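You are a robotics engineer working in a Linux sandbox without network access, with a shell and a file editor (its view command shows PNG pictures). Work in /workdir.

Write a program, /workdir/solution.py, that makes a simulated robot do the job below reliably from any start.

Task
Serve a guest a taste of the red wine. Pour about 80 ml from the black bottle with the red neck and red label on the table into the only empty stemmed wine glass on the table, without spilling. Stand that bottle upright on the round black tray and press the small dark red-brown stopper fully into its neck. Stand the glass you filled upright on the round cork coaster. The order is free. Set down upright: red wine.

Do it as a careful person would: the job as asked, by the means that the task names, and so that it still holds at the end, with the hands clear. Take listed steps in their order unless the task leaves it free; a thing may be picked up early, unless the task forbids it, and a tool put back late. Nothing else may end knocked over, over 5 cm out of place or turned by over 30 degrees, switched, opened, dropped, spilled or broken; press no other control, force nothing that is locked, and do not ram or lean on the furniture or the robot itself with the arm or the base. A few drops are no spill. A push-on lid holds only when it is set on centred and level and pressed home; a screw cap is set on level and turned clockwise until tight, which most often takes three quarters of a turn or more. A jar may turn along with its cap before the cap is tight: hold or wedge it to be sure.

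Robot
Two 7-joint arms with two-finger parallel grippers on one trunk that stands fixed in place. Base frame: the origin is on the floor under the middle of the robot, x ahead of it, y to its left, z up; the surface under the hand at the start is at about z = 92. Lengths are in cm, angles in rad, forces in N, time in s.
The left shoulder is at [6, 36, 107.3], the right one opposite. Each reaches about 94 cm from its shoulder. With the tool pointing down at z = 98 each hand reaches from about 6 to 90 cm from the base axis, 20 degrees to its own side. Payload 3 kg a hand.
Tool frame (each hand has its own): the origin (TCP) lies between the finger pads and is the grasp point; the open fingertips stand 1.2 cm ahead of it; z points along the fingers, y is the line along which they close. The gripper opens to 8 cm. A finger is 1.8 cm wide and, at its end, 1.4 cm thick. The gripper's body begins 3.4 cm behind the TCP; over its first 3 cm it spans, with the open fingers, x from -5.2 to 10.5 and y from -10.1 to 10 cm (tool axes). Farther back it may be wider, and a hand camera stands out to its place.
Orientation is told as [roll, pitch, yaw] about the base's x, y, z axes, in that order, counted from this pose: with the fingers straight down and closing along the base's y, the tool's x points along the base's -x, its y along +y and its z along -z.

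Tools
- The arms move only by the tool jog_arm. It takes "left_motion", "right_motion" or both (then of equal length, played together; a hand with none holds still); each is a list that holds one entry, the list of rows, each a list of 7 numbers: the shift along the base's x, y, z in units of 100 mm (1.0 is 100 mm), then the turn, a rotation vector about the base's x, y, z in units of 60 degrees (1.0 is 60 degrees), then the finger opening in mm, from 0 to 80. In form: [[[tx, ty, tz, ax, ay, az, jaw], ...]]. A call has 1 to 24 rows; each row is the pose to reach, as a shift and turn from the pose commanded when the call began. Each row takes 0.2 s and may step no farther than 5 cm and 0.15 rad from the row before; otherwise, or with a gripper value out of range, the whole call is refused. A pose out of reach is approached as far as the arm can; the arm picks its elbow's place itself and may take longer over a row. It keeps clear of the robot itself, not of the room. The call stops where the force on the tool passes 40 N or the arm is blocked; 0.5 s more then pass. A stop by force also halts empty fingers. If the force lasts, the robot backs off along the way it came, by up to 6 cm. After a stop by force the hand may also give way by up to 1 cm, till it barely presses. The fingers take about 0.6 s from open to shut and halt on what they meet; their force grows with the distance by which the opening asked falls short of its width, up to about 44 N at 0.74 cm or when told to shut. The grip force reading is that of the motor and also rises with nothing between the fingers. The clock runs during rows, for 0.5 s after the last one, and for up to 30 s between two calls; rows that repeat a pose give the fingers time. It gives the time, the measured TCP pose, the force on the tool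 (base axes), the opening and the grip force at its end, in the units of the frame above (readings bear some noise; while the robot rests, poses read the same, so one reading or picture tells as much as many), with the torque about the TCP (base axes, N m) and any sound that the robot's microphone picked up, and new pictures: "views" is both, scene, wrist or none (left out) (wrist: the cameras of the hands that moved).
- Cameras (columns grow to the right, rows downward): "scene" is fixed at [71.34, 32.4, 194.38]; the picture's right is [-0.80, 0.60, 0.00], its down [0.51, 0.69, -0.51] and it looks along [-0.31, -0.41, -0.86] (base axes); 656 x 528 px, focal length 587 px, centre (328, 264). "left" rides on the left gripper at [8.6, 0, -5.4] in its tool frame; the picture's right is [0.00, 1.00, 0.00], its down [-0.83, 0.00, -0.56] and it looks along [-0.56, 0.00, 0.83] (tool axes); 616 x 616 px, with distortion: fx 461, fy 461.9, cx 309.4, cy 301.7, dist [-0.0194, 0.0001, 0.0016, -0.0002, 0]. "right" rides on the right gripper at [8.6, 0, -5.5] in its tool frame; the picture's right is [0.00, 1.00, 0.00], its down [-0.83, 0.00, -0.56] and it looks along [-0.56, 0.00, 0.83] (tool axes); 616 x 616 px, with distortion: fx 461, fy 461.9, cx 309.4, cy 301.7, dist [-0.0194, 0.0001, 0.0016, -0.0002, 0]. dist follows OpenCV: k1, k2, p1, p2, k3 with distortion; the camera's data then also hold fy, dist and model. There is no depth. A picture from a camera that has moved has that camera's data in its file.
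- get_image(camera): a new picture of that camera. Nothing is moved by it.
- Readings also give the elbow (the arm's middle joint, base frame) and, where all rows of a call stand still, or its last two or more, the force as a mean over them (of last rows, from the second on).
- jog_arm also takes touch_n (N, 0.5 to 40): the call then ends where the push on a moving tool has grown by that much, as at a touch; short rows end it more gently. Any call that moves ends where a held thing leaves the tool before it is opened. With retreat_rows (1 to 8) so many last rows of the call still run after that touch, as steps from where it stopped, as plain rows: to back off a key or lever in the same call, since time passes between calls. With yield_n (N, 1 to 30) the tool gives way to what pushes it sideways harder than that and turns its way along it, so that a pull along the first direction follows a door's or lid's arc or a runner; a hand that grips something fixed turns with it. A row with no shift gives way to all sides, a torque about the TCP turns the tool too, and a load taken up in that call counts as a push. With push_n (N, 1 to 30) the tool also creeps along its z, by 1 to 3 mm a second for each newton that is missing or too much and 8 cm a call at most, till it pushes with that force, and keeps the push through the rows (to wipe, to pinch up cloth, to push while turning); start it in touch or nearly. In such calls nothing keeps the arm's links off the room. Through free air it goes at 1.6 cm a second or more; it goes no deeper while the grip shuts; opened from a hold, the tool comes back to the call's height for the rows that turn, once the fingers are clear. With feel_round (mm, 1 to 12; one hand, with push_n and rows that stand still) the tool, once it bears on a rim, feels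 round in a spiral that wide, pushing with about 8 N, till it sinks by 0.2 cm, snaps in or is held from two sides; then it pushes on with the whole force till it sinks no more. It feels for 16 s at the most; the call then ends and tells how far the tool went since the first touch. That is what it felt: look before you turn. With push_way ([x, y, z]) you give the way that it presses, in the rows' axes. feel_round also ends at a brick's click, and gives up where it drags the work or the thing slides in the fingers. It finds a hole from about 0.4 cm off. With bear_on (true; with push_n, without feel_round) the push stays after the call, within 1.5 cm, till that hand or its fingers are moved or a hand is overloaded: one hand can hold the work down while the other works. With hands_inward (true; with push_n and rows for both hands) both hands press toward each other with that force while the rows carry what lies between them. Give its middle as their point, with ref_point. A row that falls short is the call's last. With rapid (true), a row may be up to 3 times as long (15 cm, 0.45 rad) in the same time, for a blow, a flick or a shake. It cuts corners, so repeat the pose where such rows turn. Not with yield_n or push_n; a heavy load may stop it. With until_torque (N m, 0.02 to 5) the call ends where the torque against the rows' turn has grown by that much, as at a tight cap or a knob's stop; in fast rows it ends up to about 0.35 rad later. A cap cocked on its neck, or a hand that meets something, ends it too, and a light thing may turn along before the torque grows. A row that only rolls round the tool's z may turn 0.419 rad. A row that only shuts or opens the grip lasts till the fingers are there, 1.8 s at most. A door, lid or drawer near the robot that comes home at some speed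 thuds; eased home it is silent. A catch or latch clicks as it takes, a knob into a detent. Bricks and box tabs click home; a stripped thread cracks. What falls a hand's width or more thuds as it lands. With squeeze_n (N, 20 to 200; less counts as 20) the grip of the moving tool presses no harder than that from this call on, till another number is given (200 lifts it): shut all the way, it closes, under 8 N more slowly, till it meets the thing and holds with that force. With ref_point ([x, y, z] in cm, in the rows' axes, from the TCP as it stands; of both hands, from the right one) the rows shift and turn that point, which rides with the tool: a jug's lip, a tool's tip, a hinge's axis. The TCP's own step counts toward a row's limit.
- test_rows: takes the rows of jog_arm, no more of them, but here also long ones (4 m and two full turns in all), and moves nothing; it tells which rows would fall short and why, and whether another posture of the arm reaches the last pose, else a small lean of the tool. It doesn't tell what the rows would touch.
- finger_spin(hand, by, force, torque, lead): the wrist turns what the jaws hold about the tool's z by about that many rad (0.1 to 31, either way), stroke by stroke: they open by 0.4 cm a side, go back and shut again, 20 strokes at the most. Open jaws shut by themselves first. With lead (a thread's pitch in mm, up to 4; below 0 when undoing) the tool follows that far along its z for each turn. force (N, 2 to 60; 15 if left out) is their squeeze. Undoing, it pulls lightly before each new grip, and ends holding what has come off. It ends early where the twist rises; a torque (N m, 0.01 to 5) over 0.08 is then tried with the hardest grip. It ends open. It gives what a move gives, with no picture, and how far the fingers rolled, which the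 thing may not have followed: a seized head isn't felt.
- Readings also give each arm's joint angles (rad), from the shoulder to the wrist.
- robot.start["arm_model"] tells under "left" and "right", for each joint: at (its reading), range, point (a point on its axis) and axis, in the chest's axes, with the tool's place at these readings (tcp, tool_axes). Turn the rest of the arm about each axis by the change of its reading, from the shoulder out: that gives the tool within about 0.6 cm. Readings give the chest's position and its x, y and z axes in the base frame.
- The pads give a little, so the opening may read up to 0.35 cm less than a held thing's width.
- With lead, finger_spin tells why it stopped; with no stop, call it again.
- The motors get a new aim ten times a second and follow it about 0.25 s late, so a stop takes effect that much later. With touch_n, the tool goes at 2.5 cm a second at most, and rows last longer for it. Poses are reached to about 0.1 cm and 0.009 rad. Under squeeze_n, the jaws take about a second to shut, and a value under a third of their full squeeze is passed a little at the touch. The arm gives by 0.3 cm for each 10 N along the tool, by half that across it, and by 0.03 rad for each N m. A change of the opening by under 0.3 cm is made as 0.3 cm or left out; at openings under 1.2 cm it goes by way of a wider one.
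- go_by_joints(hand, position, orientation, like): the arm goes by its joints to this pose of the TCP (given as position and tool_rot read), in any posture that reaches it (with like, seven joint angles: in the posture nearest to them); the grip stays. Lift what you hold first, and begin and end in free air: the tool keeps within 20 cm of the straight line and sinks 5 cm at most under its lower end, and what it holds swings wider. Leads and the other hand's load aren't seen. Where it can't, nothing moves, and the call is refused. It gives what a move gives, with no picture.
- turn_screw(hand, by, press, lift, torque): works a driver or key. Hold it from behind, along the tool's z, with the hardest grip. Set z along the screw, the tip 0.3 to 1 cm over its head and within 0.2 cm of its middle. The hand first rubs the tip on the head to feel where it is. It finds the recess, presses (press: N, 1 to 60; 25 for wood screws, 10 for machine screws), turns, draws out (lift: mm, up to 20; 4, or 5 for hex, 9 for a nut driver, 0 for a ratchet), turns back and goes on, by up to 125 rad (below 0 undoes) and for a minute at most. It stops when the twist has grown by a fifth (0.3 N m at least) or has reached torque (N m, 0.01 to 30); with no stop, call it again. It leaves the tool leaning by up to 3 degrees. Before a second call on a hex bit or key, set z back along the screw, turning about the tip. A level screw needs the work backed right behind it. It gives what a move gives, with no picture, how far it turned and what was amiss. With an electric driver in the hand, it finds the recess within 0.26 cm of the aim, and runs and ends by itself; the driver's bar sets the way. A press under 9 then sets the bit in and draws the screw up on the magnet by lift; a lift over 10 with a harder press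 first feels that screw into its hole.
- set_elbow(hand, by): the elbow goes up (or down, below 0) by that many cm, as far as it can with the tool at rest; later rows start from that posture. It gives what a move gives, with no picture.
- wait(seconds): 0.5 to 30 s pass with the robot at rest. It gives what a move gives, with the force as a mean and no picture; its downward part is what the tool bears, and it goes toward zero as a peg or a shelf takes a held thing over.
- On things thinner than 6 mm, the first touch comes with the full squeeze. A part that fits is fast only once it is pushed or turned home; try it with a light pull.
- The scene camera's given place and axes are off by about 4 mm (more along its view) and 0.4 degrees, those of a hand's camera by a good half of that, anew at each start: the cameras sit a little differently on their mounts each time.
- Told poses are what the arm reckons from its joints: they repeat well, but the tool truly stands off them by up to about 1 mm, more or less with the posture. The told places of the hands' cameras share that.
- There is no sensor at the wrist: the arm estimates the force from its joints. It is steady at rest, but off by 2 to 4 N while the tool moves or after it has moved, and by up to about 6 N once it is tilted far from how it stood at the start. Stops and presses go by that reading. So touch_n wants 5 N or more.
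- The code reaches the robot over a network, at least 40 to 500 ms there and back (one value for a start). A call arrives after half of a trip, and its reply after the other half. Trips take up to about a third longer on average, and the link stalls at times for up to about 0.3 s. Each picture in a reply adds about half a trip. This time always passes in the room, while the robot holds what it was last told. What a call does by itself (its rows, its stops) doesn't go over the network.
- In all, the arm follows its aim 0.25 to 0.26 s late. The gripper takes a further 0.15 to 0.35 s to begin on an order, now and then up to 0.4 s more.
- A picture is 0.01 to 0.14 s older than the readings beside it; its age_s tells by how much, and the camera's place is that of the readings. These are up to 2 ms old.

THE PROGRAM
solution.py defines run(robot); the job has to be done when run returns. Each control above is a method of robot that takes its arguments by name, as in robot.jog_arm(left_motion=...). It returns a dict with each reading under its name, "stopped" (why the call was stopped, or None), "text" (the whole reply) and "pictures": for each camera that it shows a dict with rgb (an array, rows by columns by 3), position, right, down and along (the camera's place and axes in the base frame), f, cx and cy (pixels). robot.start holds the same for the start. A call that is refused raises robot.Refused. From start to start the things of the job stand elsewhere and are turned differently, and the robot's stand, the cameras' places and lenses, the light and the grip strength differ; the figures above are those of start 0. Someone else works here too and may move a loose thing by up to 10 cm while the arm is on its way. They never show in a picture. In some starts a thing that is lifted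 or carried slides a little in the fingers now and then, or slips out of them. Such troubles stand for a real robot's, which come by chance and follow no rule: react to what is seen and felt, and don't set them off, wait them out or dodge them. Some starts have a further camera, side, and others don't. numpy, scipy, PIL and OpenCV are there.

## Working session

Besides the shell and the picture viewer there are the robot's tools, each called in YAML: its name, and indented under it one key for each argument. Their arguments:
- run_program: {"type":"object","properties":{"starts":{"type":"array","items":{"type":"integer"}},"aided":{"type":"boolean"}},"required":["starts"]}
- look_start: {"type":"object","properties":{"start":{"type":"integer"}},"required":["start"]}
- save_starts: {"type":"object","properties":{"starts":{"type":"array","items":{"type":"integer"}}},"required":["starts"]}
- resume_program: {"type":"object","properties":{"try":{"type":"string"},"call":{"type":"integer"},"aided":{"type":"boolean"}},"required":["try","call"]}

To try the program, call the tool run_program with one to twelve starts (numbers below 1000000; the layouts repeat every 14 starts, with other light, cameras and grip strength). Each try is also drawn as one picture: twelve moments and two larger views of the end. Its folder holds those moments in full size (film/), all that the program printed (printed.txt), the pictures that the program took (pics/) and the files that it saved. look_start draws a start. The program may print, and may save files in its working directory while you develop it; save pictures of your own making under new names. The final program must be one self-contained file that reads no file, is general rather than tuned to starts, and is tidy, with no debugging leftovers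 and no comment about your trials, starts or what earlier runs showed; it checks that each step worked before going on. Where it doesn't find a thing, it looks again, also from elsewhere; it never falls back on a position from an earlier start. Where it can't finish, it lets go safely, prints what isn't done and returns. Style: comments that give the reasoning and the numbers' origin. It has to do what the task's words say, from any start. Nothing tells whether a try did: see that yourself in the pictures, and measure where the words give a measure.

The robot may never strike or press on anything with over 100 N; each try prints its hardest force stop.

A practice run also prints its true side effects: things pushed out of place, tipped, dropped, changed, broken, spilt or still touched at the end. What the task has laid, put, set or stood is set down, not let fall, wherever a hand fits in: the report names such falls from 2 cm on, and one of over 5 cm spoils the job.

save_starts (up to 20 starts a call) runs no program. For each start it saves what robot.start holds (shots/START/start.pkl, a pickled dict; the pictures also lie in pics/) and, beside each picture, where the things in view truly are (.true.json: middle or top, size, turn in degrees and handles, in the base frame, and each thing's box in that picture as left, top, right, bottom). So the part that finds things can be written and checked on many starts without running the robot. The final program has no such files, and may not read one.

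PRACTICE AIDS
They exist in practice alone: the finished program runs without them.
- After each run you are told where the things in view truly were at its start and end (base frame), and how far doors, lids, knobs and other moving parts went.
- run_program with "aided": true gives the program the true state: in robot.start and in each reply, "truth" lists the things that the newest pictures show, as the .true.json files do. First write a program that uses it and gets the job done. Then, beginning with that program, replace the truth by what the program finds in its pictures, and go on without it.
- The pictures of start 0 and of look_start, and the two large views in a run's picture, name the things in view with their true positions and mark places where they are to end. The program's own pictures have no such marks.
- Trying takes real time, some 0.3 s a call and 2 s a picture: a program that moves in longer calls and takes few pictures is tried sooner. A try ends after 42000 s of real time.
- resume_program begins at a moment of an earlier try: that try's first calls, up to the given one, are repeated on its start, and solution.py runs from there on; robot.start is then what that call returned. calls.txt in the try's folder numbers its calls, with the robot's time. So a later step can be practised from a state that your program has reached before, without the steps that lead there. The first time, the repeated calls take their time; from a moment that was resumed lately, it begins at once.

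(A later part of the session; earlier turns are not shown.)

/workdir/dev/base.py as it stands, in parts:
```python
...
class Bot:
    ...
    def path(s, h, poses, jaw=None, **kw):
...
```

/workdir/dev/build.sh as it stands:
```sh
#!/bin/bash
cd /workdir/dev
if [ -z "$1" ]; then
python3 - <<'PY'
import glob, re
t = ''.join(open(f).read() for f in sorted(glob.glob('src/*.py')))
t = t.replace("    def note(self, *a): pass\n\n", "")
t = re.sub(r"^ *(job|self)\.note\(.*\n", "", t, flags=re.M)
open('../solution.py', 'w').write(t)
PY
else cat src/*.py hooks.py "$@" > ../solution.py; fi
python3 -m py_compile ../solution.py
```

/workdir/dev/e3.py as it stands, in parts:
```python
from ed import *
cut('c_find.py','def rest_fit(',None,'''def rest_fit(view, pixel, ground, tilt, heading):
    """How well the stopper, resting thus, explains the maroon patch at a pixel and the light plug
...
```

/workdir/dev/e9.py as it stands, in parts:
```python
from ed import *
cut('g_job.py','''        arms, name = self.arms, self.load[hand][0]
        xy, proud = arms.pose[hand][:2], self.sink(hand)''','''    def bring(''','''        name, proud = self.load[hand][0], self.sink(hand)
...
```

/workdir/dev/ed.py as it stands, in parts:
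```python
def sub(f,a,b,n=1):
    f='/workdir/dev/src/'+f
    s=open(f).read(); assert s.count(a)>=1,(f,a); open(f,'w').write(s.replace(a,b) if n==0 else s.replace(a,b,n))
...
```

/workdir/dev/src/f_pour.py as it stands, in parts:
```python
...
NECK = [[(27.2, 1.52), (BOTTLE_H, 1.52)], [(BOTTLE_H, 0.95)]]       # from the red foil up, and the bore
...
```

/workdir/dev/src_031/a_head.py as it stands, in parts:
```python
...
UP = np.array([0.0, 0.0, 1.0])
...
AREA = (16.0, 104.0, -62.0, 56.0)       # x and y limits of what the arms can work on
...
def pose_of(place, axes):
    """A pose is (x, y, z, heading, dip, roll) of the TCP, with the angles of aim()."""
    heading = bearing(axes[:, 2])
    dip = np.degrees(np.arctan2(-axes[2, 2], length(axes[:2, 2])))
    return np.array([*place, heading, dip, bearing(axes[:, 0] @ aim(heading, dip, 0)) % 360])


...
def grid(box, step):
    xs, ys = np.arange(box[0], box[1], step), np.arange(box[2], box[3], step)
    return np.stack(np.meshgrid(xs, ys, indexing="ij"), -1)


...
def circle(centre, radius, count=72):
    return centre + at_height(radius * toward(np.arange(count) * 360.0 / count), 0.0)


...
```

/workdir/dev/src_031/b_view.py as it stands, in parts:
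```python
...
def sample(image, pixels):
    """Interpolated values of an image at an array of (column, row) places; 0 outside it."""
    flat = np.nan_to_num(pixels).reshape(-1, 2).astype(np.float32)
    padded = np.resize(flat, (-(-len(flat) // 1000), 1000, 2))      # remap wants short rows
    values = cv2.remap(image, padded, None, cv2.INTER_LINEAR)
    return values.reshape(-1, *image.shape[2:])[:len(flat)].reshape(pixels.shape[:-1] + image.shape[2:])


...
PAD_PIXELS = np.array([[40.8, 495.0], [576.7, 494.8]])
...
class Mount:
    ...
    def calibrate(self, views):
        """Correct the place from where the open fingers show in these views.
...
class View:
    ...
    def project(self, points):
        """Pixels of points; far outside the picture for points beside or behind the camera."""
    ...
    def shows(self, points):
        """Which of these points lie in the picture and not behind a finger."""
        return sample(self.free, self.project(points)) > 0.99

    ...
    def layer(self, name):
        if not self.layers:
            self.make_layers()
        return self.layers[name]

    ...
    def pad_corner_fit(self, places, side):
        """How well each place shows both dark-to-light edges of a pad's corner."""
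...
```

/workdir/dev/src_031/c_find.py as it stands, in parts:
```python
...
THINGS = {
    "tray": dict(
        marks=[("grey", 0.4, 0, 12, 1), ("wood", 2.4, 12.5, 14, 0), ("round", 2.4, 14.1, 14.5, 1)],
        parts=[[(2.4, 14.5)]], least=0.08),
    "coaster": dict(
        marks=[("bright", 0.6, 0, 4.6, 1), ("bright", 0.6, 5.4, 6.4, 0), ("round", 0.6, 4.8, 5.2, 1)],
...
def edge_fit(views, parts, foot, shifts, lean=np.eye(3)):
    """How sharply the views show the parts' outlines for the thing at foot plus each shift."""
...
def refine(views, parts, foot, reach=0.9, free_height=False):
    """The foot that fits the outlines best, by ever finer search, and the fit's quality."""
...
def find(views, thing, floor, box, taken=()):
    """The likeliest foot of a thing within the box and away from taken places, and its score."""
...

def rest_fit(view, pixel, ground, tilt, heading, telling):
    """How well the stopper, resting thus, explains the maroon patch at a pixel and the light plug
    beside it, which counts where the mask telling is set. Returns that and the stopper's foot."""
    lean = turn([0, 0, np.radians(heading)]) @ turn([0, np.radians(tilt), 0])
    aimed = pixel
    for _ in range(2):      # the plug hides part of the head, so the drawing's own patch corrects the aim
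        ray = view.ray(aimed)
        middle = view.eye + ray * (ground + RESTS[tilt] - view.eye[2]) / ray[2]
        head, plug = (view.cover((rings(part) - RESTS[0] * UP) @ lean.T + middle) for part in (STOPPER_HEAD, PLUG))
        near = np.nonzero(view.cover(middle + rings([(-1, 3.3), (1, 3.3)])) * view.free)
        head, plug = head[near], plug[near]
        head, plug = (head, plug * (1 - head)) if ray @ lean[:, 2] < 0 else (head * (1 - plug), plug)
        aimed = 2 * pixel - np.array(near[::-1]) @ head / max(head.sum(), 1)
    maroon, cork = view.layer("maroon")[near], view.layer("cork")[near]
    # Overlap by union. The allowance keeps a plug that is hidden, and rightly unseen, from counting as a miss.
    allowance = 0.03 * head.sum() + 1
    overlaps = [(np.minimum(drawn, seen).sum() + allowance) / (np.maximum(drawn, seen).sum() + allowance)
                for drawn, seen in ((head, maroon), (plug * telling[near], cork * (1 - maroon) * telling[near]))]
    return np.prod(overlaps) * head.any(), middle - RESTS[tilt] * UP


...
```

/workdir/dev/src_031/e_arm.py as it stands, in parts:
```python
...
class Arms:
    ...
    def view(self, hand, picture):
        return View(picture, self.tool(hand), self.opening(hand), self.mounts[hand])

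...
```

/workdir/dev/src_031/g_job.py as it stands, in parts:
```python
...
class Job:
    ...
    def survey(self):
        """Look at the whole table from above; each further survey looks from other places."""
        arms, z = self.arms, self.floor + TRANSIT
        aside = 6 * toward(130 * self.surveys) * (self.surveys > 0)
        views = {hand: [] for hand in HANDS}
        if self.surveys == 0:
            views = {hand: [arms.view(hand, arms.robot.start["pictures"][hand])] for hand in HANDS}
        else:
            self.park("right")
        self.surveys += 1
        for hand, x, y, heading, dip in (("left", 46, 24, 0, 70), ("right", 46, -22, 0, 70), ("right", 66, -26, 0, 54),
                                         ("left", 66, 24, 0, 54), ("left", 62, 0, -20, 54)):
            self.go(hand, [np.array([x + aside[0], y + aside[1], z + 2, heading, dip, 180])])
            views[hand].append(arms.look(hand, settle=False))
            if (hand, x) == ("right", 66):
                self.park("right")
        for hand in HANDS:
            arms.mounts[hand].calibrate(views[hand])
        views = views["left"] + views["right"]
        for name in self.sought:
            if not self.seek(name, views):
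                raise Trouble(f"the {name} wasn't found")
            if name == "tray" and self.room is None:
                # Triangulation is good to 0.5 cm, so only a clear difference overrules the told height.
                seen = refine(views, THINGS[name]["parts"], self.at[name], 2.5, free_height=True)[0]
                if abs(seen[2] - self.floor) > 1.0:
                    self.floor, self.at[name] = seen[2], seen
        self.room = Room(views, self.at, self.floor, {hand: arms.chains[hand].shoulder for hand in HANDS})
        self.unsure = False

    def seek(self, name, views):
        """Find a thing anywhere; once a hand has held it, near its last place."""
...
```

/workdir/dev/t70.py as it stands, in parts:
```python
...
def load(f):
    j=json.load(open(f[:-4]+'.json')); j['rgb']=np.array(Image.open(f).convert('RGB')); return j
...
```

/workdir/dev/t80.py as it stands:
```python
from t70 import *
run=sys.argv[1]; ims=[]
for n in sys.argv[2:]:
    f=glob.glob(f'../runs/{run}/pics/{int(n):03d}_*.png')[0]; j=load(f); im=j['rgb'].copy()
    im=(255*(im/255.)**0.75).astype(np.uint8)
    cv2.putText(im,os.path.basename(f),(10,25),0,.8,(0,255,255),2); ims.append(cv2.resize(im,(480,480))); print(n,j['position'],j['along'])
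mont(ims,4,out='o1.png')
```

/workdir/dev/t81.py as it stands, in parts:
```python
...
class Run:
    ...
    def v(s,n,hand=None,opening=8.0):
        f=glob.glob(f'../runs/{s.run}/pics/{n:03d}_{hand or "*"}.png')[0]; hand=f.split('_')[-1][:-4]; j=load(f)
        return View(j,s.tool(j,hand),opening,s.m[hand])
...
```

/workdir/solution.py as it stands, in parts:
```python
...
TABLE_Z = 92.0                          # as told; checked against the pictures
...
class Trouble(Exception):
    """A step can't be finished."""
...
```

```bash
cd /workdir/dev; cat > t82.py <<'E'
from t81 import *
r=Run('033_start97')
def cal(hand,ns):
    views=[r.v(n,hand) for n in ns]; self=r.m[hand]; pixels=[]
    for side in (0,1):
        places = PAD_PIXELS[side] + grid((-45, 45.1, -45, 45.1), 0.5).reshape(-1, 2)
        f=sum(view.pad_corner_fit(places, side) for view in views); pixels.append(places[f.argmax()]); print('   fit',f.max()/len(views),pixels[-1],end='')
    p=self.place.copy(); self.calibrate(views); print(hand,ns,self.place,self.place-p,self.table)
for L,R in (((0,3,12,14),(0,5,8)),((159,167,169),(161,164)),((202,210,212),(205,207)),((353,360,362),(355,357)),((507,514,516),(509,511))):
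    cal('left',L); cal('right',R)
E
python3 t82.py; python3 t80.py 033_start97 5 8 161 164 205 207 355 357
```

```text
left 4 [-0.21 -0.02  0.14] [4.27 0.2  0.34]
right 3 [-0.43  0.05  0.44] [4.41 0.22 0.32]
   fit 0.6360677711126145 [ 31.8 501. ]   fit 0.7584312992103881 [590.7 501.8]left (0, 3, 12, 14) [ 8.39 -0.02 -5.26] [0. 0. 0.] [4.27 0.2  0.33]
   fit 0.6767129281777922 [ 15.8 506. ]   fit 0.6342770315802091 [595.7 504.3]right (0, 5, 8) [ 8.16  0.05 -5.06] [0. 0. 0.] [4.42 0.22 0.32]
   fit 0.630653752430585 [ 31.8 501. ]   fit 0.7442637251671127 [590.7 501.8]left (159, 167, 169) [ 8.39 -0.02 -5.26] [0. 0. 0.] [4.38 0.2  0.33]
   fit 0.7627029632723942 [ 15.3 506. ]   fit 0.7221245035778981 [595.7 504.3]right (161, 164) [ 8.16  0.06 -5.06] [-0.01  0.    0.  ] [4.3  0.22 0.33]
   fit 0.7049736817637492 [ 31.8 501. ]   fit 0.7589677530504684 [590.7 501.8]left (202, 210, 212) [ 8.39 -0.02 -5.26] [0. 0. 0.] [4.16 0.2  0.34]
   fit 0.7858502369970002 [ 16.3 505.5]   fit 0.5360671818432233 [595.2 504.3]right (205, 207) [ 8.17  0.05 -5.07] [ 0.02 -0.   -0.01] [4.45 0.22 0.32]
   fit 0.646930009665467 [ 31.8 501. ]   fit 0.7801186947597684 [590.7 501.8]left (353, 360, 362) [ 8.39 -0.02 -5.26] [0. 0. 0.] [4.19 0.2  0.33]
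   fit 0.7776095195832446 [ 15.8 506. ]   fit 0.6356025955020643 [595.7 504.3]right (355, 357) [ 8.16  0.05 -5.06] [-0.01 -0.    0.01] [4.33 0.22 0.32]
   fit 0.655941922759395 [ 31.8 501. ]   fit 0.7458363699214227 [590.7 501.8]left (507, 514, 516) [ 8.39 -0.02 -5.26] [0. 0. 0.] [4.37 0.2  0.34]
   fit 0.7658176387616107 [ 16.3 506. ]   fit 0.6534391372952715 [595.2 504.3]right (509, 511) [ 8.18  0.05 -5.07] [ 0.01  0.   -0.01] [4.34 0.22 0.32]
5 [52.24, -21.95, 148.14] [-0.246, 0.0023, -0.9692]
8 [69.74, -25.99, 149.56] [0.0307, -0.0014, -0.9995]
161 [48.45, -17.28, 146.91] [-0.2482, 0.0004, -0.9687]
164 [65.98, -21.27, 148.34] [0.0293, 0.004, -0.9996]
205 [51.18, -27.81, 146.98] [-0.244, 0.0031, -0.9698]
207 [68.74, -31.9, 148.36] [0.0272, 0.0012, -0.9996]
355 [57.38, -18.8, 146.96] [-0.2455, 0.0003, -0.9694]
357 [74.98, -22.93, 148.33] [0.0274, 0.0034, -0.9996]
```

```bash
cd /workdir/dev; cat > t83.py <<'E'
from t81 import *
import io,contextlib
for run in sorted(glob.glob('../runs/03[0-3]_*')):
    run=os.path.basename(run)
    with contextlib.redirect_stdout(io.StringIO()): r=Run(run)
    fs=[f for f in sorted(glob.glob(f'../runs/{run}/pics/*.png')) if f.endswith(('left.png','right.png'))][:7]
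    W=[r.v(int(os.path.basename(f)[:3]),f.split('_')[-1][:-4]) for f in fs]
    t,s=find(W,THINGS['tray'],92,AREA); seen,fit=refine(W,THINGS['tray']['parts'],t,2.5,True)
    print(run,t,round(s,2),seen,round(fit,2),'n showing',sum(v.shows(circle(t+2.4*UP,14.5)).mean()>.5 for v in W),flush=True)
E
python3 t83.py
```

```text
030_start54 [50.85 14.58 92.  ] 0.38 [50.91 14.52 92.36] 0.68 n showing 5
030_start55 [53.25  7.96 92.  ] 0.45 [53.25  7.96 92.25] 0.73 n showing 6
030_start56 [50.36  2.24 92.  ] 0.46 [50.36  2.24 92.  ] 0.68 n showing 7
030_start57 [53.12  7.92 92.  ] 0.49 [53.12  7.92 91.94] 0.74 n showing 6
030_start58 [53.24 12.99 92.  ] 0.41 [53.07 12.99 91.78] 0.7 n showing 5
030_start59 [53.29 12.96 92.  ] 0.45 [53.35 12.9  92.17] 0.73 n showing 5
030_start60 [52.14 13.49 92.  ] 0.47 [52.14 13.49 92.17] 0.73 n showing 5
030_start61 [53.23 12.93 92.  ] 0.45 [53.23 12.93 92.25] 0.72 n showing 5
030_start62 [53.07  8.02 92.  ] 0.44 [53.07  8.02 92.06] 0.68 n showing 6
030_start63 [61.52  7.74 92.  ] 0.47 [61.52  7.74 92.17] 0.75 n showing 4
030_start64 [52.56  1.87 92.  ] 0.48 [52.56  1.87 92.  ] 0.71 n showing 7
030_start65 [55.34 19.86 92.  ] 0.47 [55.34 19.86 91.89] 0.75 n showing 5
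031_start66 [53.22  8.   92.  ] 0.46 [53.22  8.   92.17] 0.71 n showing 6
031_start67 [57.89 10.16 92.  ] 0.46 [57.89 10.22 91.83] 0.71 n showing 5
031_start68 [50.94 14.38 92.  ] 0.46 [50.94 14.38 92.  ] 0.75 n showing 5
031_start69 [53.18  7.87 92.  ] 0.4 [53.18  7.98 91.83] 0.65 n showing 5
031_start70 [50.25  2.13 92.  ] 0.45 [50.31  2.13 92.25] 0.71 n showing 6
031_start71 [53.18  7.87 92.  ] 0.47 [53.24  7.98 92.17] 0.72 n showing 6
031_start72 [53.18 13.19 92.  ] 0.43 [53.18 13.19 91.75] 0.68 n showing 5
031_start73 [53.32 12.95 92.  ] 0.41 [53.32 12.95 92.17] 0.73 n showing 4
031_start74 [51.9  13.64 92.  ] 0.43 [51.9  13.64 92.31] 0.71 n showing 4
031_start75 [53.29 13.25 92.  ] 0.41 [53.46 12.97 91.33] 0.64 n showing 5
031_start80 [53.03  8.01 92.  ] 0.5 [53.03  8.01 92.17] 0.76 n showing 6
031_start81 [57.76 10.26 92.  ] 0.49 [57.76 10.26 92.06] 0.74 n showing 5
032_start64 [52.56  1.87 92.  ] 0.48 [52.56  1.87 92.  ] 0.7 n showing 7
032_start65 [55.38 19.8  92.  ] 0.47 [55.32 19.86 91.89] 0.74 n showing 5
032_start67 [57.87 10.22 92.  ] 0.45 [57.87 10.16 92.11] 0.7 n showing 5
032_start70 [50.23  2.11 92.  ] 0.45 [50.29  2.17 92.25] 0.71 n showing 6
032_start72 [53.18 13.19 92.  ] 0.43 [53.18 13.19 91.75] 0.68 n showing 5
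032_start73 [53.32 12.95 92.  ] 0.41 [53.32 12.89 92.17] 0.71 n showing 4
033_start100 [53.21 12.91 92.  ] 0.44 [53.21 12.85 92.31] 0.72 n showing 5
033_start101 [53.14 13.04 92.  ] 0.44 [53.14 13.04 92.  ] 0.72 n showing 4
033_start90 [53.09  8.11 92.  ] 0.45 [53.09  8.11 91.94] 0.71 n showing 6
033_start91 [61.63  7.87 92.  ] 0.42 [61.63  7.87 92.  ] 0.65 n showing 5
033_start92 [52.48  1.96 92.  ] 0.48 [52.48  1.96 92.11] 0.73 n showing 7
033_start93 [55.2  19.86 92.  ] 0.48 [55.2  19.86 92.11] 0.75 n showing 5
033_start94 [53.09  8.   92.  ] 0.48 [53.09  8.   92.06] 0.73 n showing 6
033_start95 [57.67 10.36 92.  ] 0.49 [57.67 10.36 92.06] 0.74 n showing 5
033_start96 [51.22 14.39 92.  ] 0.4 [51.22 14.45 91.89] 0.67 n showing 5
033_start97 [53.18  7.94 92.  ] 0.45 [53.18  7.94 92.11] 0.69 n showing 6
033_start98 [50.16  2.28 92.  ] 0.5 [50.16  2.28 92.06] 0.75 n showing 6
033_start99 [53.25  7.86 92.  ] 0.45 [53.25  7.86 92.11] 0.73 n showing 6
```

```bash
cd /workdir/dev; cat > t84.py <<'E'
from t81 import *
for run in sys.argv[1:]:
    r=Run(run)
    for f in sorted(glob.glob(f'../runs/{run}/pics/*t.png'))[:75]:
        n=int(os.path.basename(f)[:3]); h=f.split('_')[-1][:-4]; v=r.v(n,h); print(n,h,pose_of(*v.tool))
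E
python3 t84.py 033_start97
```

```text
left 4 [-0.21 -0.02  0.14] [4.27 0.2  0.34]
right 3 [-0.43  0.05  0.44] [4.41 0.22 0.32]
0 left [ 40.64   6.41 136.54 -91.27  90.   268.73]
0 right [ 30.73 -27.29 149.12  88.95  90.    88.95]
3 left [ 46.02  24.   140.15  -0.7   70.   179.13]
5 right [ 46.02 -21.92 140.05   0.58  70.13 180.65]
8 right [ 65.99 -25.97 140.06  -0.25  54.13 180.03]
12 left [ 66.05  24.04 140.17  -0.31  54.22 179.64]
14 left [ 61.95   0.02 140.14 -20.03  53.96 179.82]
19 left [ 70.75 -13.06 137.02 -37.02  45.13 180.11]
23 left [ 70.64 -13.86 125.45 -37.    45.02 179.43]
26 left [ 70.37 -13.65 116.   -37.36  45.13 180.15]
30 left [ 70.9  -13.63 115.93 -36.83  45.13 180.17]
35 left [ 70.82 -13.75 115.48 -36.91  44.77 180.17]
38 left [ 60.95   4.01 116.03  -9.95  44.95 180.47]
41 left [ 60.97   4.   116.   -10.44  45.04 179.77]
45 left [ 53.74  15.75 115.96   6.55  45.11 179.76]
48 left [ 53.88  15.22 115.98   7.03  45.11 179.74]
51 left [ 54.58  15.29 115.95   6.98  44.85 180.35]
60 left [ 48.83  27.04 141.01 -81.43  89.81 354.21]
61 left [ 48.82  27.04 141.01 -80.    89.81 355.64]
65 right [ 72.6  -19.37 136.86 -55.54  15.38 180.03]
68 right [ 72.7  -19.8  129.42 -55.5   14.96 180.27]
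72 right [ 78.01 -27.51 120.32 -55.07  15.42 180.03]
75 right [ 77.72 -27.53 120.35 -55.61  14.71 179.87]
79 right [ 78.32 -27.47 120.36 -55.57  15.39 180.04]
84 right [ 80.02 -31.07 124.83 -55.49  15.01 180.43]
93 left [ 48.8   27.05 141.02 -80.    89.81 355.64]
97 right [ 72.63 -20.11 136.84 -56.07  15.09 180.16]
100 right [ 72.86 -19.73 129.38 -56.17  15.38 179.94]
104 right [ 78.17 -27.5  120.27 -56.09  14.96 180.24]
107 right [ 77.88 -27.71 120.39 -56.17  15.39 179.97]
110 right [ 78.47 -27.29 120.32 -55.84  15.17 180.09]
115 right [ 80.03 -31.16 124.73 -55.88  15.1  179.94]
118 right [ 63.09  -7.93 124.94 -12.76  15.13 180.13]
121 left [ 48.83  27.05 141.01 -85.32  89.81 350.32]
124 left [ 48.82  27.05 141.01 -85.32  89.81 350.32]
131 left [ 48.8   27.06 141.02 -80.    89.81 355.64]
132 left [ 48.81  27.05 141.02 -81.43  89.81 354.21]
136 left [ 48.8   27.06 141.02 -80.    89.81 355.64]
137 right [ 44.57   0.78 103.87   0.26   0.29 180.15]
146 left [ 45.87  30.66 108.63 -59.77  32.31 359.7 ]
159 left [ 42.09  28.59 139.03   0.12  70.03 180.02]
161 right [ 42.21 -17.25 138.83  -0.09  70.26 180.16]
164 right [ 62.22 -21.21 138.85   0.38  54.21 180.55]
167 left [ 62.1   28.57 139.03   0.23  54.23 180.15]
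169 left [ 58.12   4.56 139.   -20.    54.12 179.82]
173 left [ 49.71  21.21 141.03  55.53  89.84 137.03]
176 left [ 48.62  27.01 141.    41.35  89.86 117.07]
179 right [ 42.18  -1.38 136.85   6.26  15.27 180.17]
183 right [ 42.58   0.25 129.79   6.25  15.27 180.18]
186 right [ 51.89   1.26 120.78   6.17  14.82 179.92]
189 right [ 51.87   1.58 120.79   6.24  15.26 180.16]
202 left [ 44.98  18.11 138.99   0.09  69.82 179.99]
205 right [ 44.98 -27.78 138.87   0.94  70.01 180.88]
207 right [ 64.96 -31.86 138.88  -0.    54.33 180.28]
210 left [ 64.88  18.19 139.05   0.09  54.26 179.79]
212 left [ 60.79  -5.87 139.05 -19.97  53.88 179.7 ]
216 left [  48.48   27.2   141.05 -155.14   89.72  280.3 ]
219 right [ 40.89   3.6  136.88  -6.2   15.29 180.  ]
222 right [ 42.07   3.08 129.76  -6.12  14.71 180.36]
225 right [ 51.42   2.25 120.75  -6.71  15.33 180.01]
228 right [ 51.34   2.26 120.74  -6.2   15.33 180.  ]
233 right [ 55.27   1.96 122.81  -6.53  14.9  179.96]
234 right [ 55.28   1.96 122.8   -6.53  14.91 179.97]
237 left [  48.57   27.19  140.99 -157.86   89.7   277.57]
240 left [  48.57   27.19  140.99 -157.86   89.7   277.57]
246 left [  48.55   27.19  141.   -158.13   89.71  277.3 ]
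247 left [  48.54   27.19  141.   -156.91   89.71  278.52]
251 right [ 39.58   1.49 136.87  -7.3   15.26 180.29]
254 right [ 39.98   3.27 129.73  -7.4   15.02 179.95]
257 right [ 49.22   2.04 120.79  -7.42  15.04 179.99]
260 right [ 49.04   2.25 120.8   -6.84  15.47 180.14]
263 right [ 49.3    2.28 120.78  -7.3   14.9  180.49]
268 right [ 53.06   1.81 122.81  -7.44  14.91 179.99]
269 right [ 53.07   1.81 122.82  -7.44  14.91 180.  ]
272 left [  48.57   27.19  140.99 -157.86   89.7   277.57]
```

```bash
cd /workdir/dev; python3 - <<'E'
import pickle,glob
f=sorted(glob.glob('/workdir/shots/*/start.pkl'))
print(len(f)); d=pickle.load(open(f[0],'rb')); print(d.keys()); print(d.get('text','')[:1500])
import json
for g in sorted(glob.glob('/workdir/shots/*/pics/*scene*.true.json'))[:40]:
    t=json.load(open(g)); 
    L=t if isinstance(t,list) else t.get('things',t)
    print(g.split('/')[3],[ (x.get('name'),x.get('middle',x.get('top'))) for x in L if 'coaster' in str(x.get('name')) or 'tray' in str(x.get('name'))] if isinstance(L,list) else L)
E
cat > t85.py <<'E'
from t81 import *
import io,contextlib,pickle
from multiprocessing import Pool
def one(run):
    with contextlib.redirect_stdout(io.StringIO()): r=Run(run)
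    fs=[f for f in sorted(glob.glob(f'../runs/{run}/pics/*.png')) if f.endswith(('left.png','right.png'))][:7]
    W=[r.v(int(os.path.basename(f)[:3]),f.split('_')[-1][:-4]) for f in fs]
    out=[]
    for name in ('tray','coaster'):
        t,s=find(W,THINGS[name],92,AREA)
        out.append([refine(W,THINGS[name]['parts'],t+dz*UP,1.2)[1] for dz in np.arange(-3,3.1,.5)])
    return run,np.array(out)
if __name__=='__main__':
    runs=[os.path.basename(x) for x in sorted(glob.glob('../runs/03[013]_*'))]
    with Pool(4) as p: res=p.map(one,runs)
    pickle.dump(res,open('floorfit.pkl','wb'))
    for run,o in res: print(run.ljust(13),o[0],'|',o[1])
E
nproc; time python3 t85.py
```

```text
14
dict_keys(['stopped', 'text', 'clock', 'left_position', 'left_tool_rot', 'left_wrist_force', 'left_ft_torque', 'left_grip_width', 'left_grasp_force', 'left_joint angles', 'left_elbow', 'right_position', 'right_tool_rot', 'right_wrist_force', 'right_ft_torque', 'right_grip_width', 'right_grasp_force', 'right_joint angles', 'right_elbow', 'chest position', 'chest axes', 'pictures', 'arm_model'])
clock: 0.0
left_position: [39.74, 10.53, 140.16]
left_tool_rot: [0.002, 0.0, 0.002]
left_wrist_force: [0.0, 0.0, 0.0]
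left_ft_torque: [0.0, 0.0, 0.0]
left_grip_width: 8.0
left_grasp_force: 0.0
left_joint angles: [0.433, -0.253, 0.164, 1.47, 0.042, 1.923, 0.609]
left_elbow: [5.4, 34.81, 139.9]
right_position: [44.47, -19.29, 141.72]
right_tool_rot: [-0.002, -0.002, 0.0]
right_wrist_force: [0.0, 0.0, 0.0]
right_ft_torque: [0.0, 0.0, 0.0]
right_grip_width: 8.0
right_grasp_force: 0.0
right_joint angles: [0.182, -0.232, 0.176, 1.4, 0.042, 1.969, 0.37]
right_elbow: [6.41, -34.5, 139.9]
chest position: [0.01, 0.01, 107.3]
chest axes: [[1.0, -0.0002, 0.0], [0.0002, 1.0, 0.0], [0.0, 0.0, 1.0]]
0 [('round tray', None), ('coaster', None)]
1 [('round tray', None), ('coaster', None)]
10 [('round tray', None), ('coaster', None)]
11 [('round tray', None), ('coaster', None)]
12 [('round tray', None), ('coaster', None)]
13 [('round tray', None), ('coaster', None)]
2 [('round tray', None), ('coaster', None)]
3 [('round tray', None), ('coaster', None)]
4 [('round tray', None), ('coaster', None)]
5 [('round tray', None), ('coaster', None)]
6 [('round tray', None), ('coaster', None)]
7 [('round tray', None), ('coaster', None)]
8 [('round tray', None), ('coaster', None)]
9 [('round tray', None), ('coaster', None)]
2
030_start54   [0.48 0.48 0.49 0.55 0.58 0.62 0.63 0.67 0.5  0.44 0.41 0.36 0.35] | [0.43 0.45 0.48 0.5  0.54 0.65 0.7  0.74 0.67 0.55 0.48 0.42 0.36]
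030_start55   [0.47 0.5  0.53 0.59 0.62 0.64 0.7  0.69 0.5  0.41 0.38 0.35 0.33] | [0.46 0.51 0.55 0.59 0.63 0.73 0.79 0.79 0.71 0.66 0.59 0.54 0.51]
030_start56   [0.52 0.52 0.58 0.63 0.64 0.68 0.68 0.63 0.47 0.42 0.39 0.36 0.34] | [0.47 0.5  0.56 0.63 0.72 0.74 0.74 0.66 0.58 0.51 0.47 0.43 0.37]
030_start57   [0.51 0.51 0.58 0.65 0.67 0.68 0.74 0.6  0.45 0.41 0.38 0.35 0.33] | [0.5  0.55 0.59 0.62 0.66 0.74 0.82 0.81 0.74 0.67 0.58 0.52 0.48]
030_start58   [0.51 0.57 0.61 0.66 0.7  0.67 0.7  0.6  0.45 0.41 0.38 0.35 0.33] | [0.41 0.45 0.48 0.54 0.6  0.72 0.8  0.71 0.56 0.48 0.43 0.39 0.36]
030_start59   [0.5  0.5  0.53 0.6  0.66 0.65 0.72 0.69 0.51 0.43 0.41 0.38 0.37] | [0.46 0.51 0.54 0.56 0.61 0.68 0.72 0.77 0.73 0.61 0.54 0.49 0.46]
030_start60   [0.47 0.48 0.52 0.61 0.63 0.64 0.73 0.65 0.49 0.41 0.38 0.35 0.33] | [0.4  0.46 0.52 0.6  0.7  0.73 0.74 0.66 0.59 0.55 0.48 0.46 0.42]
030_start61   [0.48 0.5  0.51 0.56 0.61 0.64 0.69 0.68 0.5  0.43 0.38 0.35 0.32] | [0.29 0.32 0.36 0.4  0.47 0.59 0.69 0.74 0.71 0.58 0.44 0.36 0.31]
030_start62   [0.46 0.47 0.5  0.57 0.63 0.65 0.68 0.61 0.47 0.42 0.38 0.36 0.33] | [0.38 0.42 0.45 0.49 0.53 0.64 0.74 0.7  0.58 0.44 0.37 0.33 0.3 ]
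030_start63   [0.49 0.5  0.56 0.63 0.63 0.65 0.73 0.71 0.53 0.45 0.4  0.37 0.37] | [0.34 0.39 0.44 0.46 0.51 0.59 0.76 0.81 0.69 0.56 0.5  0.44 0.42]
030_start64   [0.47 0.49 0.54 0.62 0.64 0.66 0.71 0.68 0.47 0.42 0.39 0.38 0.34] | [0.64 0.69 0.72 0.74 0.75 0.75 0.75 0.74 0.71 0.66 0.61 0.59 0.53]
030_start65   [0.51 0.55 0.61 0.62 0.69 0.68 0.74 0.61 0.45 0.4  0.39 0.35 0.32] | [0.35 0.38 0.41 0.46 0.51 0.65 0.79 0.74 0.63 0.53 0.44 0.37 0.33]
031_start66   [0.47 0.48 0.52 0.6  0.63 0.64 0.7  0.66 0.5  0.44 0.4  0.37 0.36] | [0.34 0.38 0.39 0.41 0.44 0.54 0.66 0.68 0.6  0.49 0.42 0.37 0.32]
031_start67   [0.51 0.52 0.6  0.65 0.64 0.67 0.71 0.64 0.51 0.43 0.39 0.37 0.35] | [0.57 0.61 0.64 0.7  0.78 0.8  0.76 0.71 0.66 0.58 0.54 0.51 0.49]
031_start68   [0.47 0.5  0.58 0.63 0.67 0.66 0.75 0.61 0.46 0.4  0.37 0.36 0.35] | [0.45 0.47 0.5  0.52 0.57 0.67 0.77 0.72 0.58 0.48 0.39 0.36 0.31]
031_start69   [0.49 0.5  0.51 0.56 0.61 0.64 0.65 0.61 0.51 0.43 0.39 0.37 0.34] | [0.46 0.5  0.54 0.58 0.61 0.69 0.76 0.78 0.71 0.64 0.58 0.52 0.46]
031_start70   [0.5  0.51 0.55 0.6  0.63 0.65 0.68 0.68 0.54 0.46 0.41 0.39 0.36] | [0.59 0.64 0.67 0.7  0.71 0.72 0.73 0.73 0.72 0.71 0.68 0.63 0.54]
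031_start71   [0.48 0.49 0.54 0.6  0.64 0.64 0.72 0.7  0.53 0.42 0.39 0.37 0.35] | [0.5  0.55 0.6  0.63 0.64 0.66 0.7  0.74 0.74 0.7  0.63 0.59 0.54]
031_start72   [0.53 0.58 0.63 0.66 0.68 0.68 0.68 0.58 0.45 0.41 0.38 0.35 0.33] | [0.34 0.38 0.42 0.48 0.57 0.67 0.72 0.65 0.52 0.44 0.39 0.36 0.34]
031_start73   [0.49 0.5  0.52 0.58 0.66 0.66 0.71 0.67 0.49 0.44 0.39 0.35 0.33] | [0.47 0.51 0.54 0.57 0.61 0.65 0.75 0.78 0.76 0.66 0.6  0.51 0.48]
031_start74   [0.52 0.51 0.54 0.57 0.67 0.67 0.69 0.69 0.5  0.45 0.4  0.36 0.33] | [0.38 0.43 0.46 0.5  0.59 0.7  0.79 0.76 0.62 0.53 0.49 0.45 0.42]
031_start75   [0.52 0.52 0.57 0.6  0.63 0.64 0.63 0.59 0.47 0.4  0.38 0.35 0.32] | [0.3  0.33 0.38 0.45 0.57 0.66 0.68 0.61 0.54 0.45 0.39 0.34 0.29]
031_start80   [0.48 0.51 0.57 0.63 0.67 0.68 0.75 0.7  0.51 0.43 0.4  0.37 0.36] | [0.44 0.48 0.51 0.53 0.58 0.67 0.78 0.74 0.61 0.48 0.45 0.42 0.33]
031_start81   [0.48 0.5  0.56 0.62 0.67 0.7  0.74 0.62 0.49 0.44 0.39 0.36 0.33] | [0.45 0.5  0.54 0.59 0.68 0.75 0.77 0.74 0.67 0.6  0.53 0.46 0.44]
033_start100  [0.45 0.47 0.49 0.54 0.6  0.62 0.68 0.71 0.5  0.42 0.39 0.36 0.33] | [0.28 0.3  0.33 0.36 0.41 0.51 0.68 0.8  0.71 0.55 0.42 0.36 0.32]
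033_start101  [0.47 0.53 0.59 0.63 0.67 0.67 0.72 0.59 0.44 0.4  0.36 0.33 0.31] | [0.46 0.51 0.54 0.55 0.58 0.68 0.76 0.78 0.72 0.64 0.59 0.51 0.48]
033_start90   [0.5  0.53 0.59 0.64 0.64 0.67 0.71 0.62 0.46 0.4  0.37 0.34 0.33] | [0.44 0.48 0.52 0.54 0.59 0.65 0.75 0.74 0.64 0.54 0.46 0.43 0.37]
033_start91   [0.49 0.5  0.54 0.58 0.65 0.64 0.65 0.61 0.48 0.42 0.39 0.37 0.33] | [0.38 0.45 0.49 0.54 0.6  0.73 0.8  0.8  0.71 0.6  0.5  0.46 0.42]
033_start92   [0.5  0.49 0.55 0.61 0.63 0.63 0.73 0.68 0.5  0.42 0.39 0.35 0.34] | [0.51 0.52 0.55 0.57 0.6  0.68 0.75 0.77 0.73 0.64 0.59 0.53 0.47]
033_start93   [0.49 0.51 0.52 0.57 0.64 0.68 0.75 0.69 0.48 0.42 0.39 0.36 0.34] | [0.31 0.32 0.36 0.4  0.49 0.6  0.74 0.8  0.67 0.53 0.42 0.35 0.31]
033_start94   [0.49 0.5  0.57 0.65 0.65 0.67 0.73 0.66 0.51 0.44 0.4  0.37 0.35] | [0.35 0.38 0.4  0.43 0.51 0.61 0.75 0.78 0.64 0.51 0.39 0.34 0.3 ]
033_start95   [0.48 0.51 0.57 0.63 0.63 0.66 0.73 0.64 0.49 0.45 0.4  0.37 0.34] | [0.41 0.47 0.49 0.53 0.57 0.64 0.74 0.79 0.72 0.62 0.52 0.47 0.45]
033_start96   [0.47 0.5  0.56 0.62 0.65 0.65 0.67 0.62 0.47 0.41 0.37 0.35 0.33] | [0.45 0.5  0.51 0.55 0.61 0.66 0.67 0.71 0.65 0.5  0.41 0.36 0.32]
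033_start97   [0.47 0.49 0.54 0.62 0.66 0.65 0.68 0.61 0.49 0.41 0.39 0.35 0.33] | [0.43 0.48 0.52 0.58 0.69 0.77 0.8  0.75 0.64 0.57 0.5  0.47 0.45]
033_start98   [0.48 0.5  0.55 0.61 0.64 0.65 0.75 0.68 0.48 0.43 0.39 0.36 0.34] | [0.47 0.51 0.55 0.58 0.6  0.65 0.78 0.8  0.73 0.62 0.54 0.45 0.39]
033_start99   [0.49 0.51 0.55 0.62 0.65 0.65 0.72 0.71 0.51 0.42 0.37 0.35 0.34] | [0.53 0.57 0.6  0.63 0.68 0.73 0.76 0.75 0.74 0.7  0.64 0.58 0.51]
real	3m20.534s
user	6m22.224s
sys	0m12.075s
```

```bash
cd /workdir/dev; cat > t86.py <<'E'
from t81 import *
r=Run('033_start97'); v=r.v(146)
red=v.layer('red'); ys,xs=np.nonzero(red[500:600,190:270]>.5); print('red px',len(ys),'col',xs.mean()+190,'row',ys.mean()+500)
print((red[540,205:255]*9).astype(int))
# where the upright neck is, at the depth that the hand should hold it
best=[]
for x in np.arange(50,56.1,.15):
    sh=np.array([[x,y,z] for y in np.arange(0,4.1,.5) for z in np.arange(94,98.5,.1)])
    f=edge_fit([v],NECK,np.zeros(3)+sh[0],sh-sh[0]); foil=sh[:,None]+np.linspace(27.8,31.8,9)[:,None]*UP
    s=f*sample(red,v.project(foil)).mean(1); best.append((s.max(),sh[s.argmax()]))
for b in sorted(best,key=lambda b:-b[0])[:6]: print(round(b[0],3),b[1])
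print(refine([v],THINGS['glass']['parts'],np.array([54.4,15.6,92.4]),1.2,True))
E
python3 t86.py
```

```text
left 4 [-0.21 -0.02  0.14] [4.27 0.2  0.34]
right 3 [-0.43  0.05  0.44] [4.41 0.22 0.32]
red px 1052 col 236.03707224334602 row 561.9144486692015
[0 0 0 0 0 0 0 0 0 0 0 0 0 0 0 0 0 0 0 0 0 2 7 9 9 9 9 9 9 9 9 9 9 9 9 9 9 9 9 9 9 1 0 0 0 0 0 0 0 0]
0.279 [55.1  1.  97. ]
0.275 [55.25  0.5  97.3 ]
0.273 [55.4  0.  97.7]
0.272 [54.95  1.5  96.6 ]
0.271 [55.55  0.   97.9 ]
0.267 [54.8  2.  96.3]
(array([54.45, 15.69, 92.51]), np.float64(0.405157741438359))
```

```bash
cd /workdir/dev; cp -r src src_033; cp ../solution.py solution_033.py; python3 - <<'E'
from ed import sub
sub('g_job.py','''        views = views["left"] + views["right"]
        for name in self.sought:
            if not self.seek(name, views):
                raise Trouble(f"the {name} wasn't found")
            if name == "tray" and self.room is None:
                # Triangulation is good to 0.5 cm, so only a clear difference overrules the told height.
                seen = refine(views, THINGS[name]["parts"], self.at[name], 2.5, free_height=True)[0]
                if abs(seen[2] - self.floor) > 1.0:
                    self.floor, self.at[name] = seen[2], seen
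''','''        views = views["left"] + views["right"]
        if self.room is None:
            self.floor = table_height(views)
        for name in self.sought:
            if not self.seek(name, views):
                raise Trouble(f"the {name} wasn't found")
''')
sub('c_find.py','''def rest_fit(view,''','''def table_height(views):
    """The told height of the table, unless tray and coaster together fit clearly better at another.

    The tray alone would mislead: its rim's inner edge fits nearly as well 1 cm too low.
    """
    rises, fit = np.arange(-3, 3.1, 0.25), 1.0
    for thing in THINGS["tray"], THINGS["coaster"]:
        foot = find(views, thing, TABLE_Z, AREA)[0]
        fit = fit * np.array([refine(views, thing["parts"], foot + rise * UP, 1.2)[1] for rise in rises])
    # The cameras' own errors shift the best fit by up to 0.5 cm.
    rise = rises[fit.argmax()]
    return TABLE_Z + rise * (abs(rise) > 0.7 and fit.max() > 1.3 * fit[np.abs(rises).argmin()])


def rest_fit(view,''')
E
cat > t87.py <<'E'
from t81 import *
import io,contextlib,time,lib
from multiprocessing import Pool
def one(run):
    with contextlib.redirect_stdout(io.StringIO()): r=Run(run)
    fs=[f for f in sorted(glob.glob(f'../runs/{run}/pics/*.png')) if f.endswith(('left.png','right.png'))][:7]
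    W=[r.v(int(os.path.basename(f)[:3]),f.split('_')[-1][:-4]) for f in fs]
    out=[]
    for told in ((92.,) if hash(run)%1==0 and not run.startswith('033_start9') else (92.,90.,94.)):
        lib.TABLE_Z=told; t=time.process_time(); out.append((told,float(table_height(W)),round(time.process_time()-t,1)))
    lib.TABLE_Z=92.
    return run,out
if __name__=='__main__':
    runs=[os.path.basename(x) for x in sorted(glob.glob('../runs/03[013]_*'))]
    with Pool(2) as p:
        for res in p.imap(one,runs): print(*res,flush=True)
E
time python3 t87.py
```

```text
030_start54 [(92.0, 92.0, 11.2)]
030_start55 [(92.0, 92.0, 11.0)]
030_start56 [(92.0, 92.0, 11.0)]
030_start57 [(92.0, 92.0, 11.3)]
030_start58 [(92.0, 92.0, 11.0)]
030_start59 [(92.0, 92.0, 11.0)]
030_start60 [(92.0, 92.0, 11.2)]
030_start61 [(92.0, 92.0, 11.3)]
030_start62 [(92.0, 92.0, 10.4)]
030_start63 [(92.0, 92.0, 10.5)]
030_start64 [(92.0, 92.0, 10.6)]
030_start65 [(92.0, 92.0, 10.6)]
031_start66 [(92.0, 92.0, 10.9)]
031_start67 [(92.0, 92.0, 10.7)]
031_start68 [(92.0, 92.0, 10.9)]
031_start69 [(92.0, 92.0, 11.0)]
031_start70 [(92.0, 92.0, 10.8)]
031_start71 [(92.0, 92.0, 10.9)]
031_start72 [(92.0, 92.0, 10.8)]
031_start73 [(92.0, 92.0, 10.9)]
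031_start74 [(92.0, 92.0, 11.2)]
031_start75 [(92.0, 92.0, 11.2)]
031_start80 [(92.0, 92.0, 11.5)]
031_start81 [(92.0, 92.0, 11.4)]
033_start100 [(92.0, 92.0, 11.6)]
033_start101 [(92.0, 92.0, 11.6)]
033_start90 [(92.0, 92.0, 11.4), (90.0, 92.0, 10.8), (94.0, 92.0, 10.8)]
033_start91 [(92.0, 92.0, 11.7), (90.0, 92.25, 10.8), (94.0, 92.25, 11.0)]
033_start92 [(92.0, 92.0, 11.2), (90.0, 92.25, 11.0), (94.0, 92.25, 10.8)]
033_start93 [(92.0, 92.0, 11.2), (90.0, 92.25, 10.8), (94.0, 92.25, 10.9)]
033_start94 [(92.0, 92.0, 11.0), (90.0, 92.25, 11.1), (94.0, 92.25, 10.8)]
033_start95 [(92.0, 92.0, 11.1), (90.0, 92.25, 10.8), (94.0, 92.25, 11.1)]
033_start96 [(92.0, 92.0, 11.2), (90.0, 92.25, 11.1), (94.0, 92.25, 11.6)]
033_start97 [(92.0, 92.0, 11.3), (90.0, 92.0, 11.1), (94.0, 92.0, 11.0)]
033_start98 [(92.0, 92.0, 11.3), (90.0, 92.0, 11.4), (94.0, 92.0, 12.2)]
033_start99 [(92.0, 92.0, 11.2), (90.0, 92.25, 11.5), (94.0, 92.0, 12.5)]
real	5m34.531s
user	10m52.141s
sys	0m9.084s
```

```bash
cd /workdir/dev; ./build.sh; cd ..; python3 -m py_compile solution.py && echo ok; python3 -m pyflakes solution.py 2>&1 | head; awk 'length>120' solution.py | wc -l; grep -n "note(\|open(\|pickle\|truth" solution.py; diff dev/solution_033.py solution.py
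```

```text
ok
python3.13: No module named pyflakes
0
434a435,448
> def table_height(views):
>     """The told height of the table, unless tray and coaster together fit clearly better at another.
> 
>     The tray alone would mislead: its rim's inner edge fits nearly as well 1 cm too low.
>     """
>     rises, fit = np.arange(-3, 3.1, 0.25), 1.0
>     for thing in THINGS["tray"], THINGS["coaster"]:
>         foot = find(views, thing, TABLE_Z, AREA)[0]
>         fit = fit * np.array([refine(views, thing["parts"], foot + rise * UP, 1.2)[1] for rise in rises])
>     # The cameras' own errors shift the best fit by up to 0.5 cm.
>     rise = rises[fit.argmax()]
>     return TABLE_Z + rise * (abs(rise) > 0.7 and fit.max() > 1.3 * fit[np.abs(rises).argmin()])
> 
> 
1123a1138,1139
>         if self.room is None:
>             self.floor = table_height(views)
1127,1131d1142
<             if name == "tray" and self.room is None:
<                 # Triangulation is good to 0.5 cm, so only a clear difference overrules the told height.
<                 seen = refine(views, THINGS[name]["parts"], self.at[name], 2.5, free_height=True)[0]
<                 if abs(seen[2] - self.floor) > 1.0:
<                     self.floor, self.at[name] = seen[2], seen
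```

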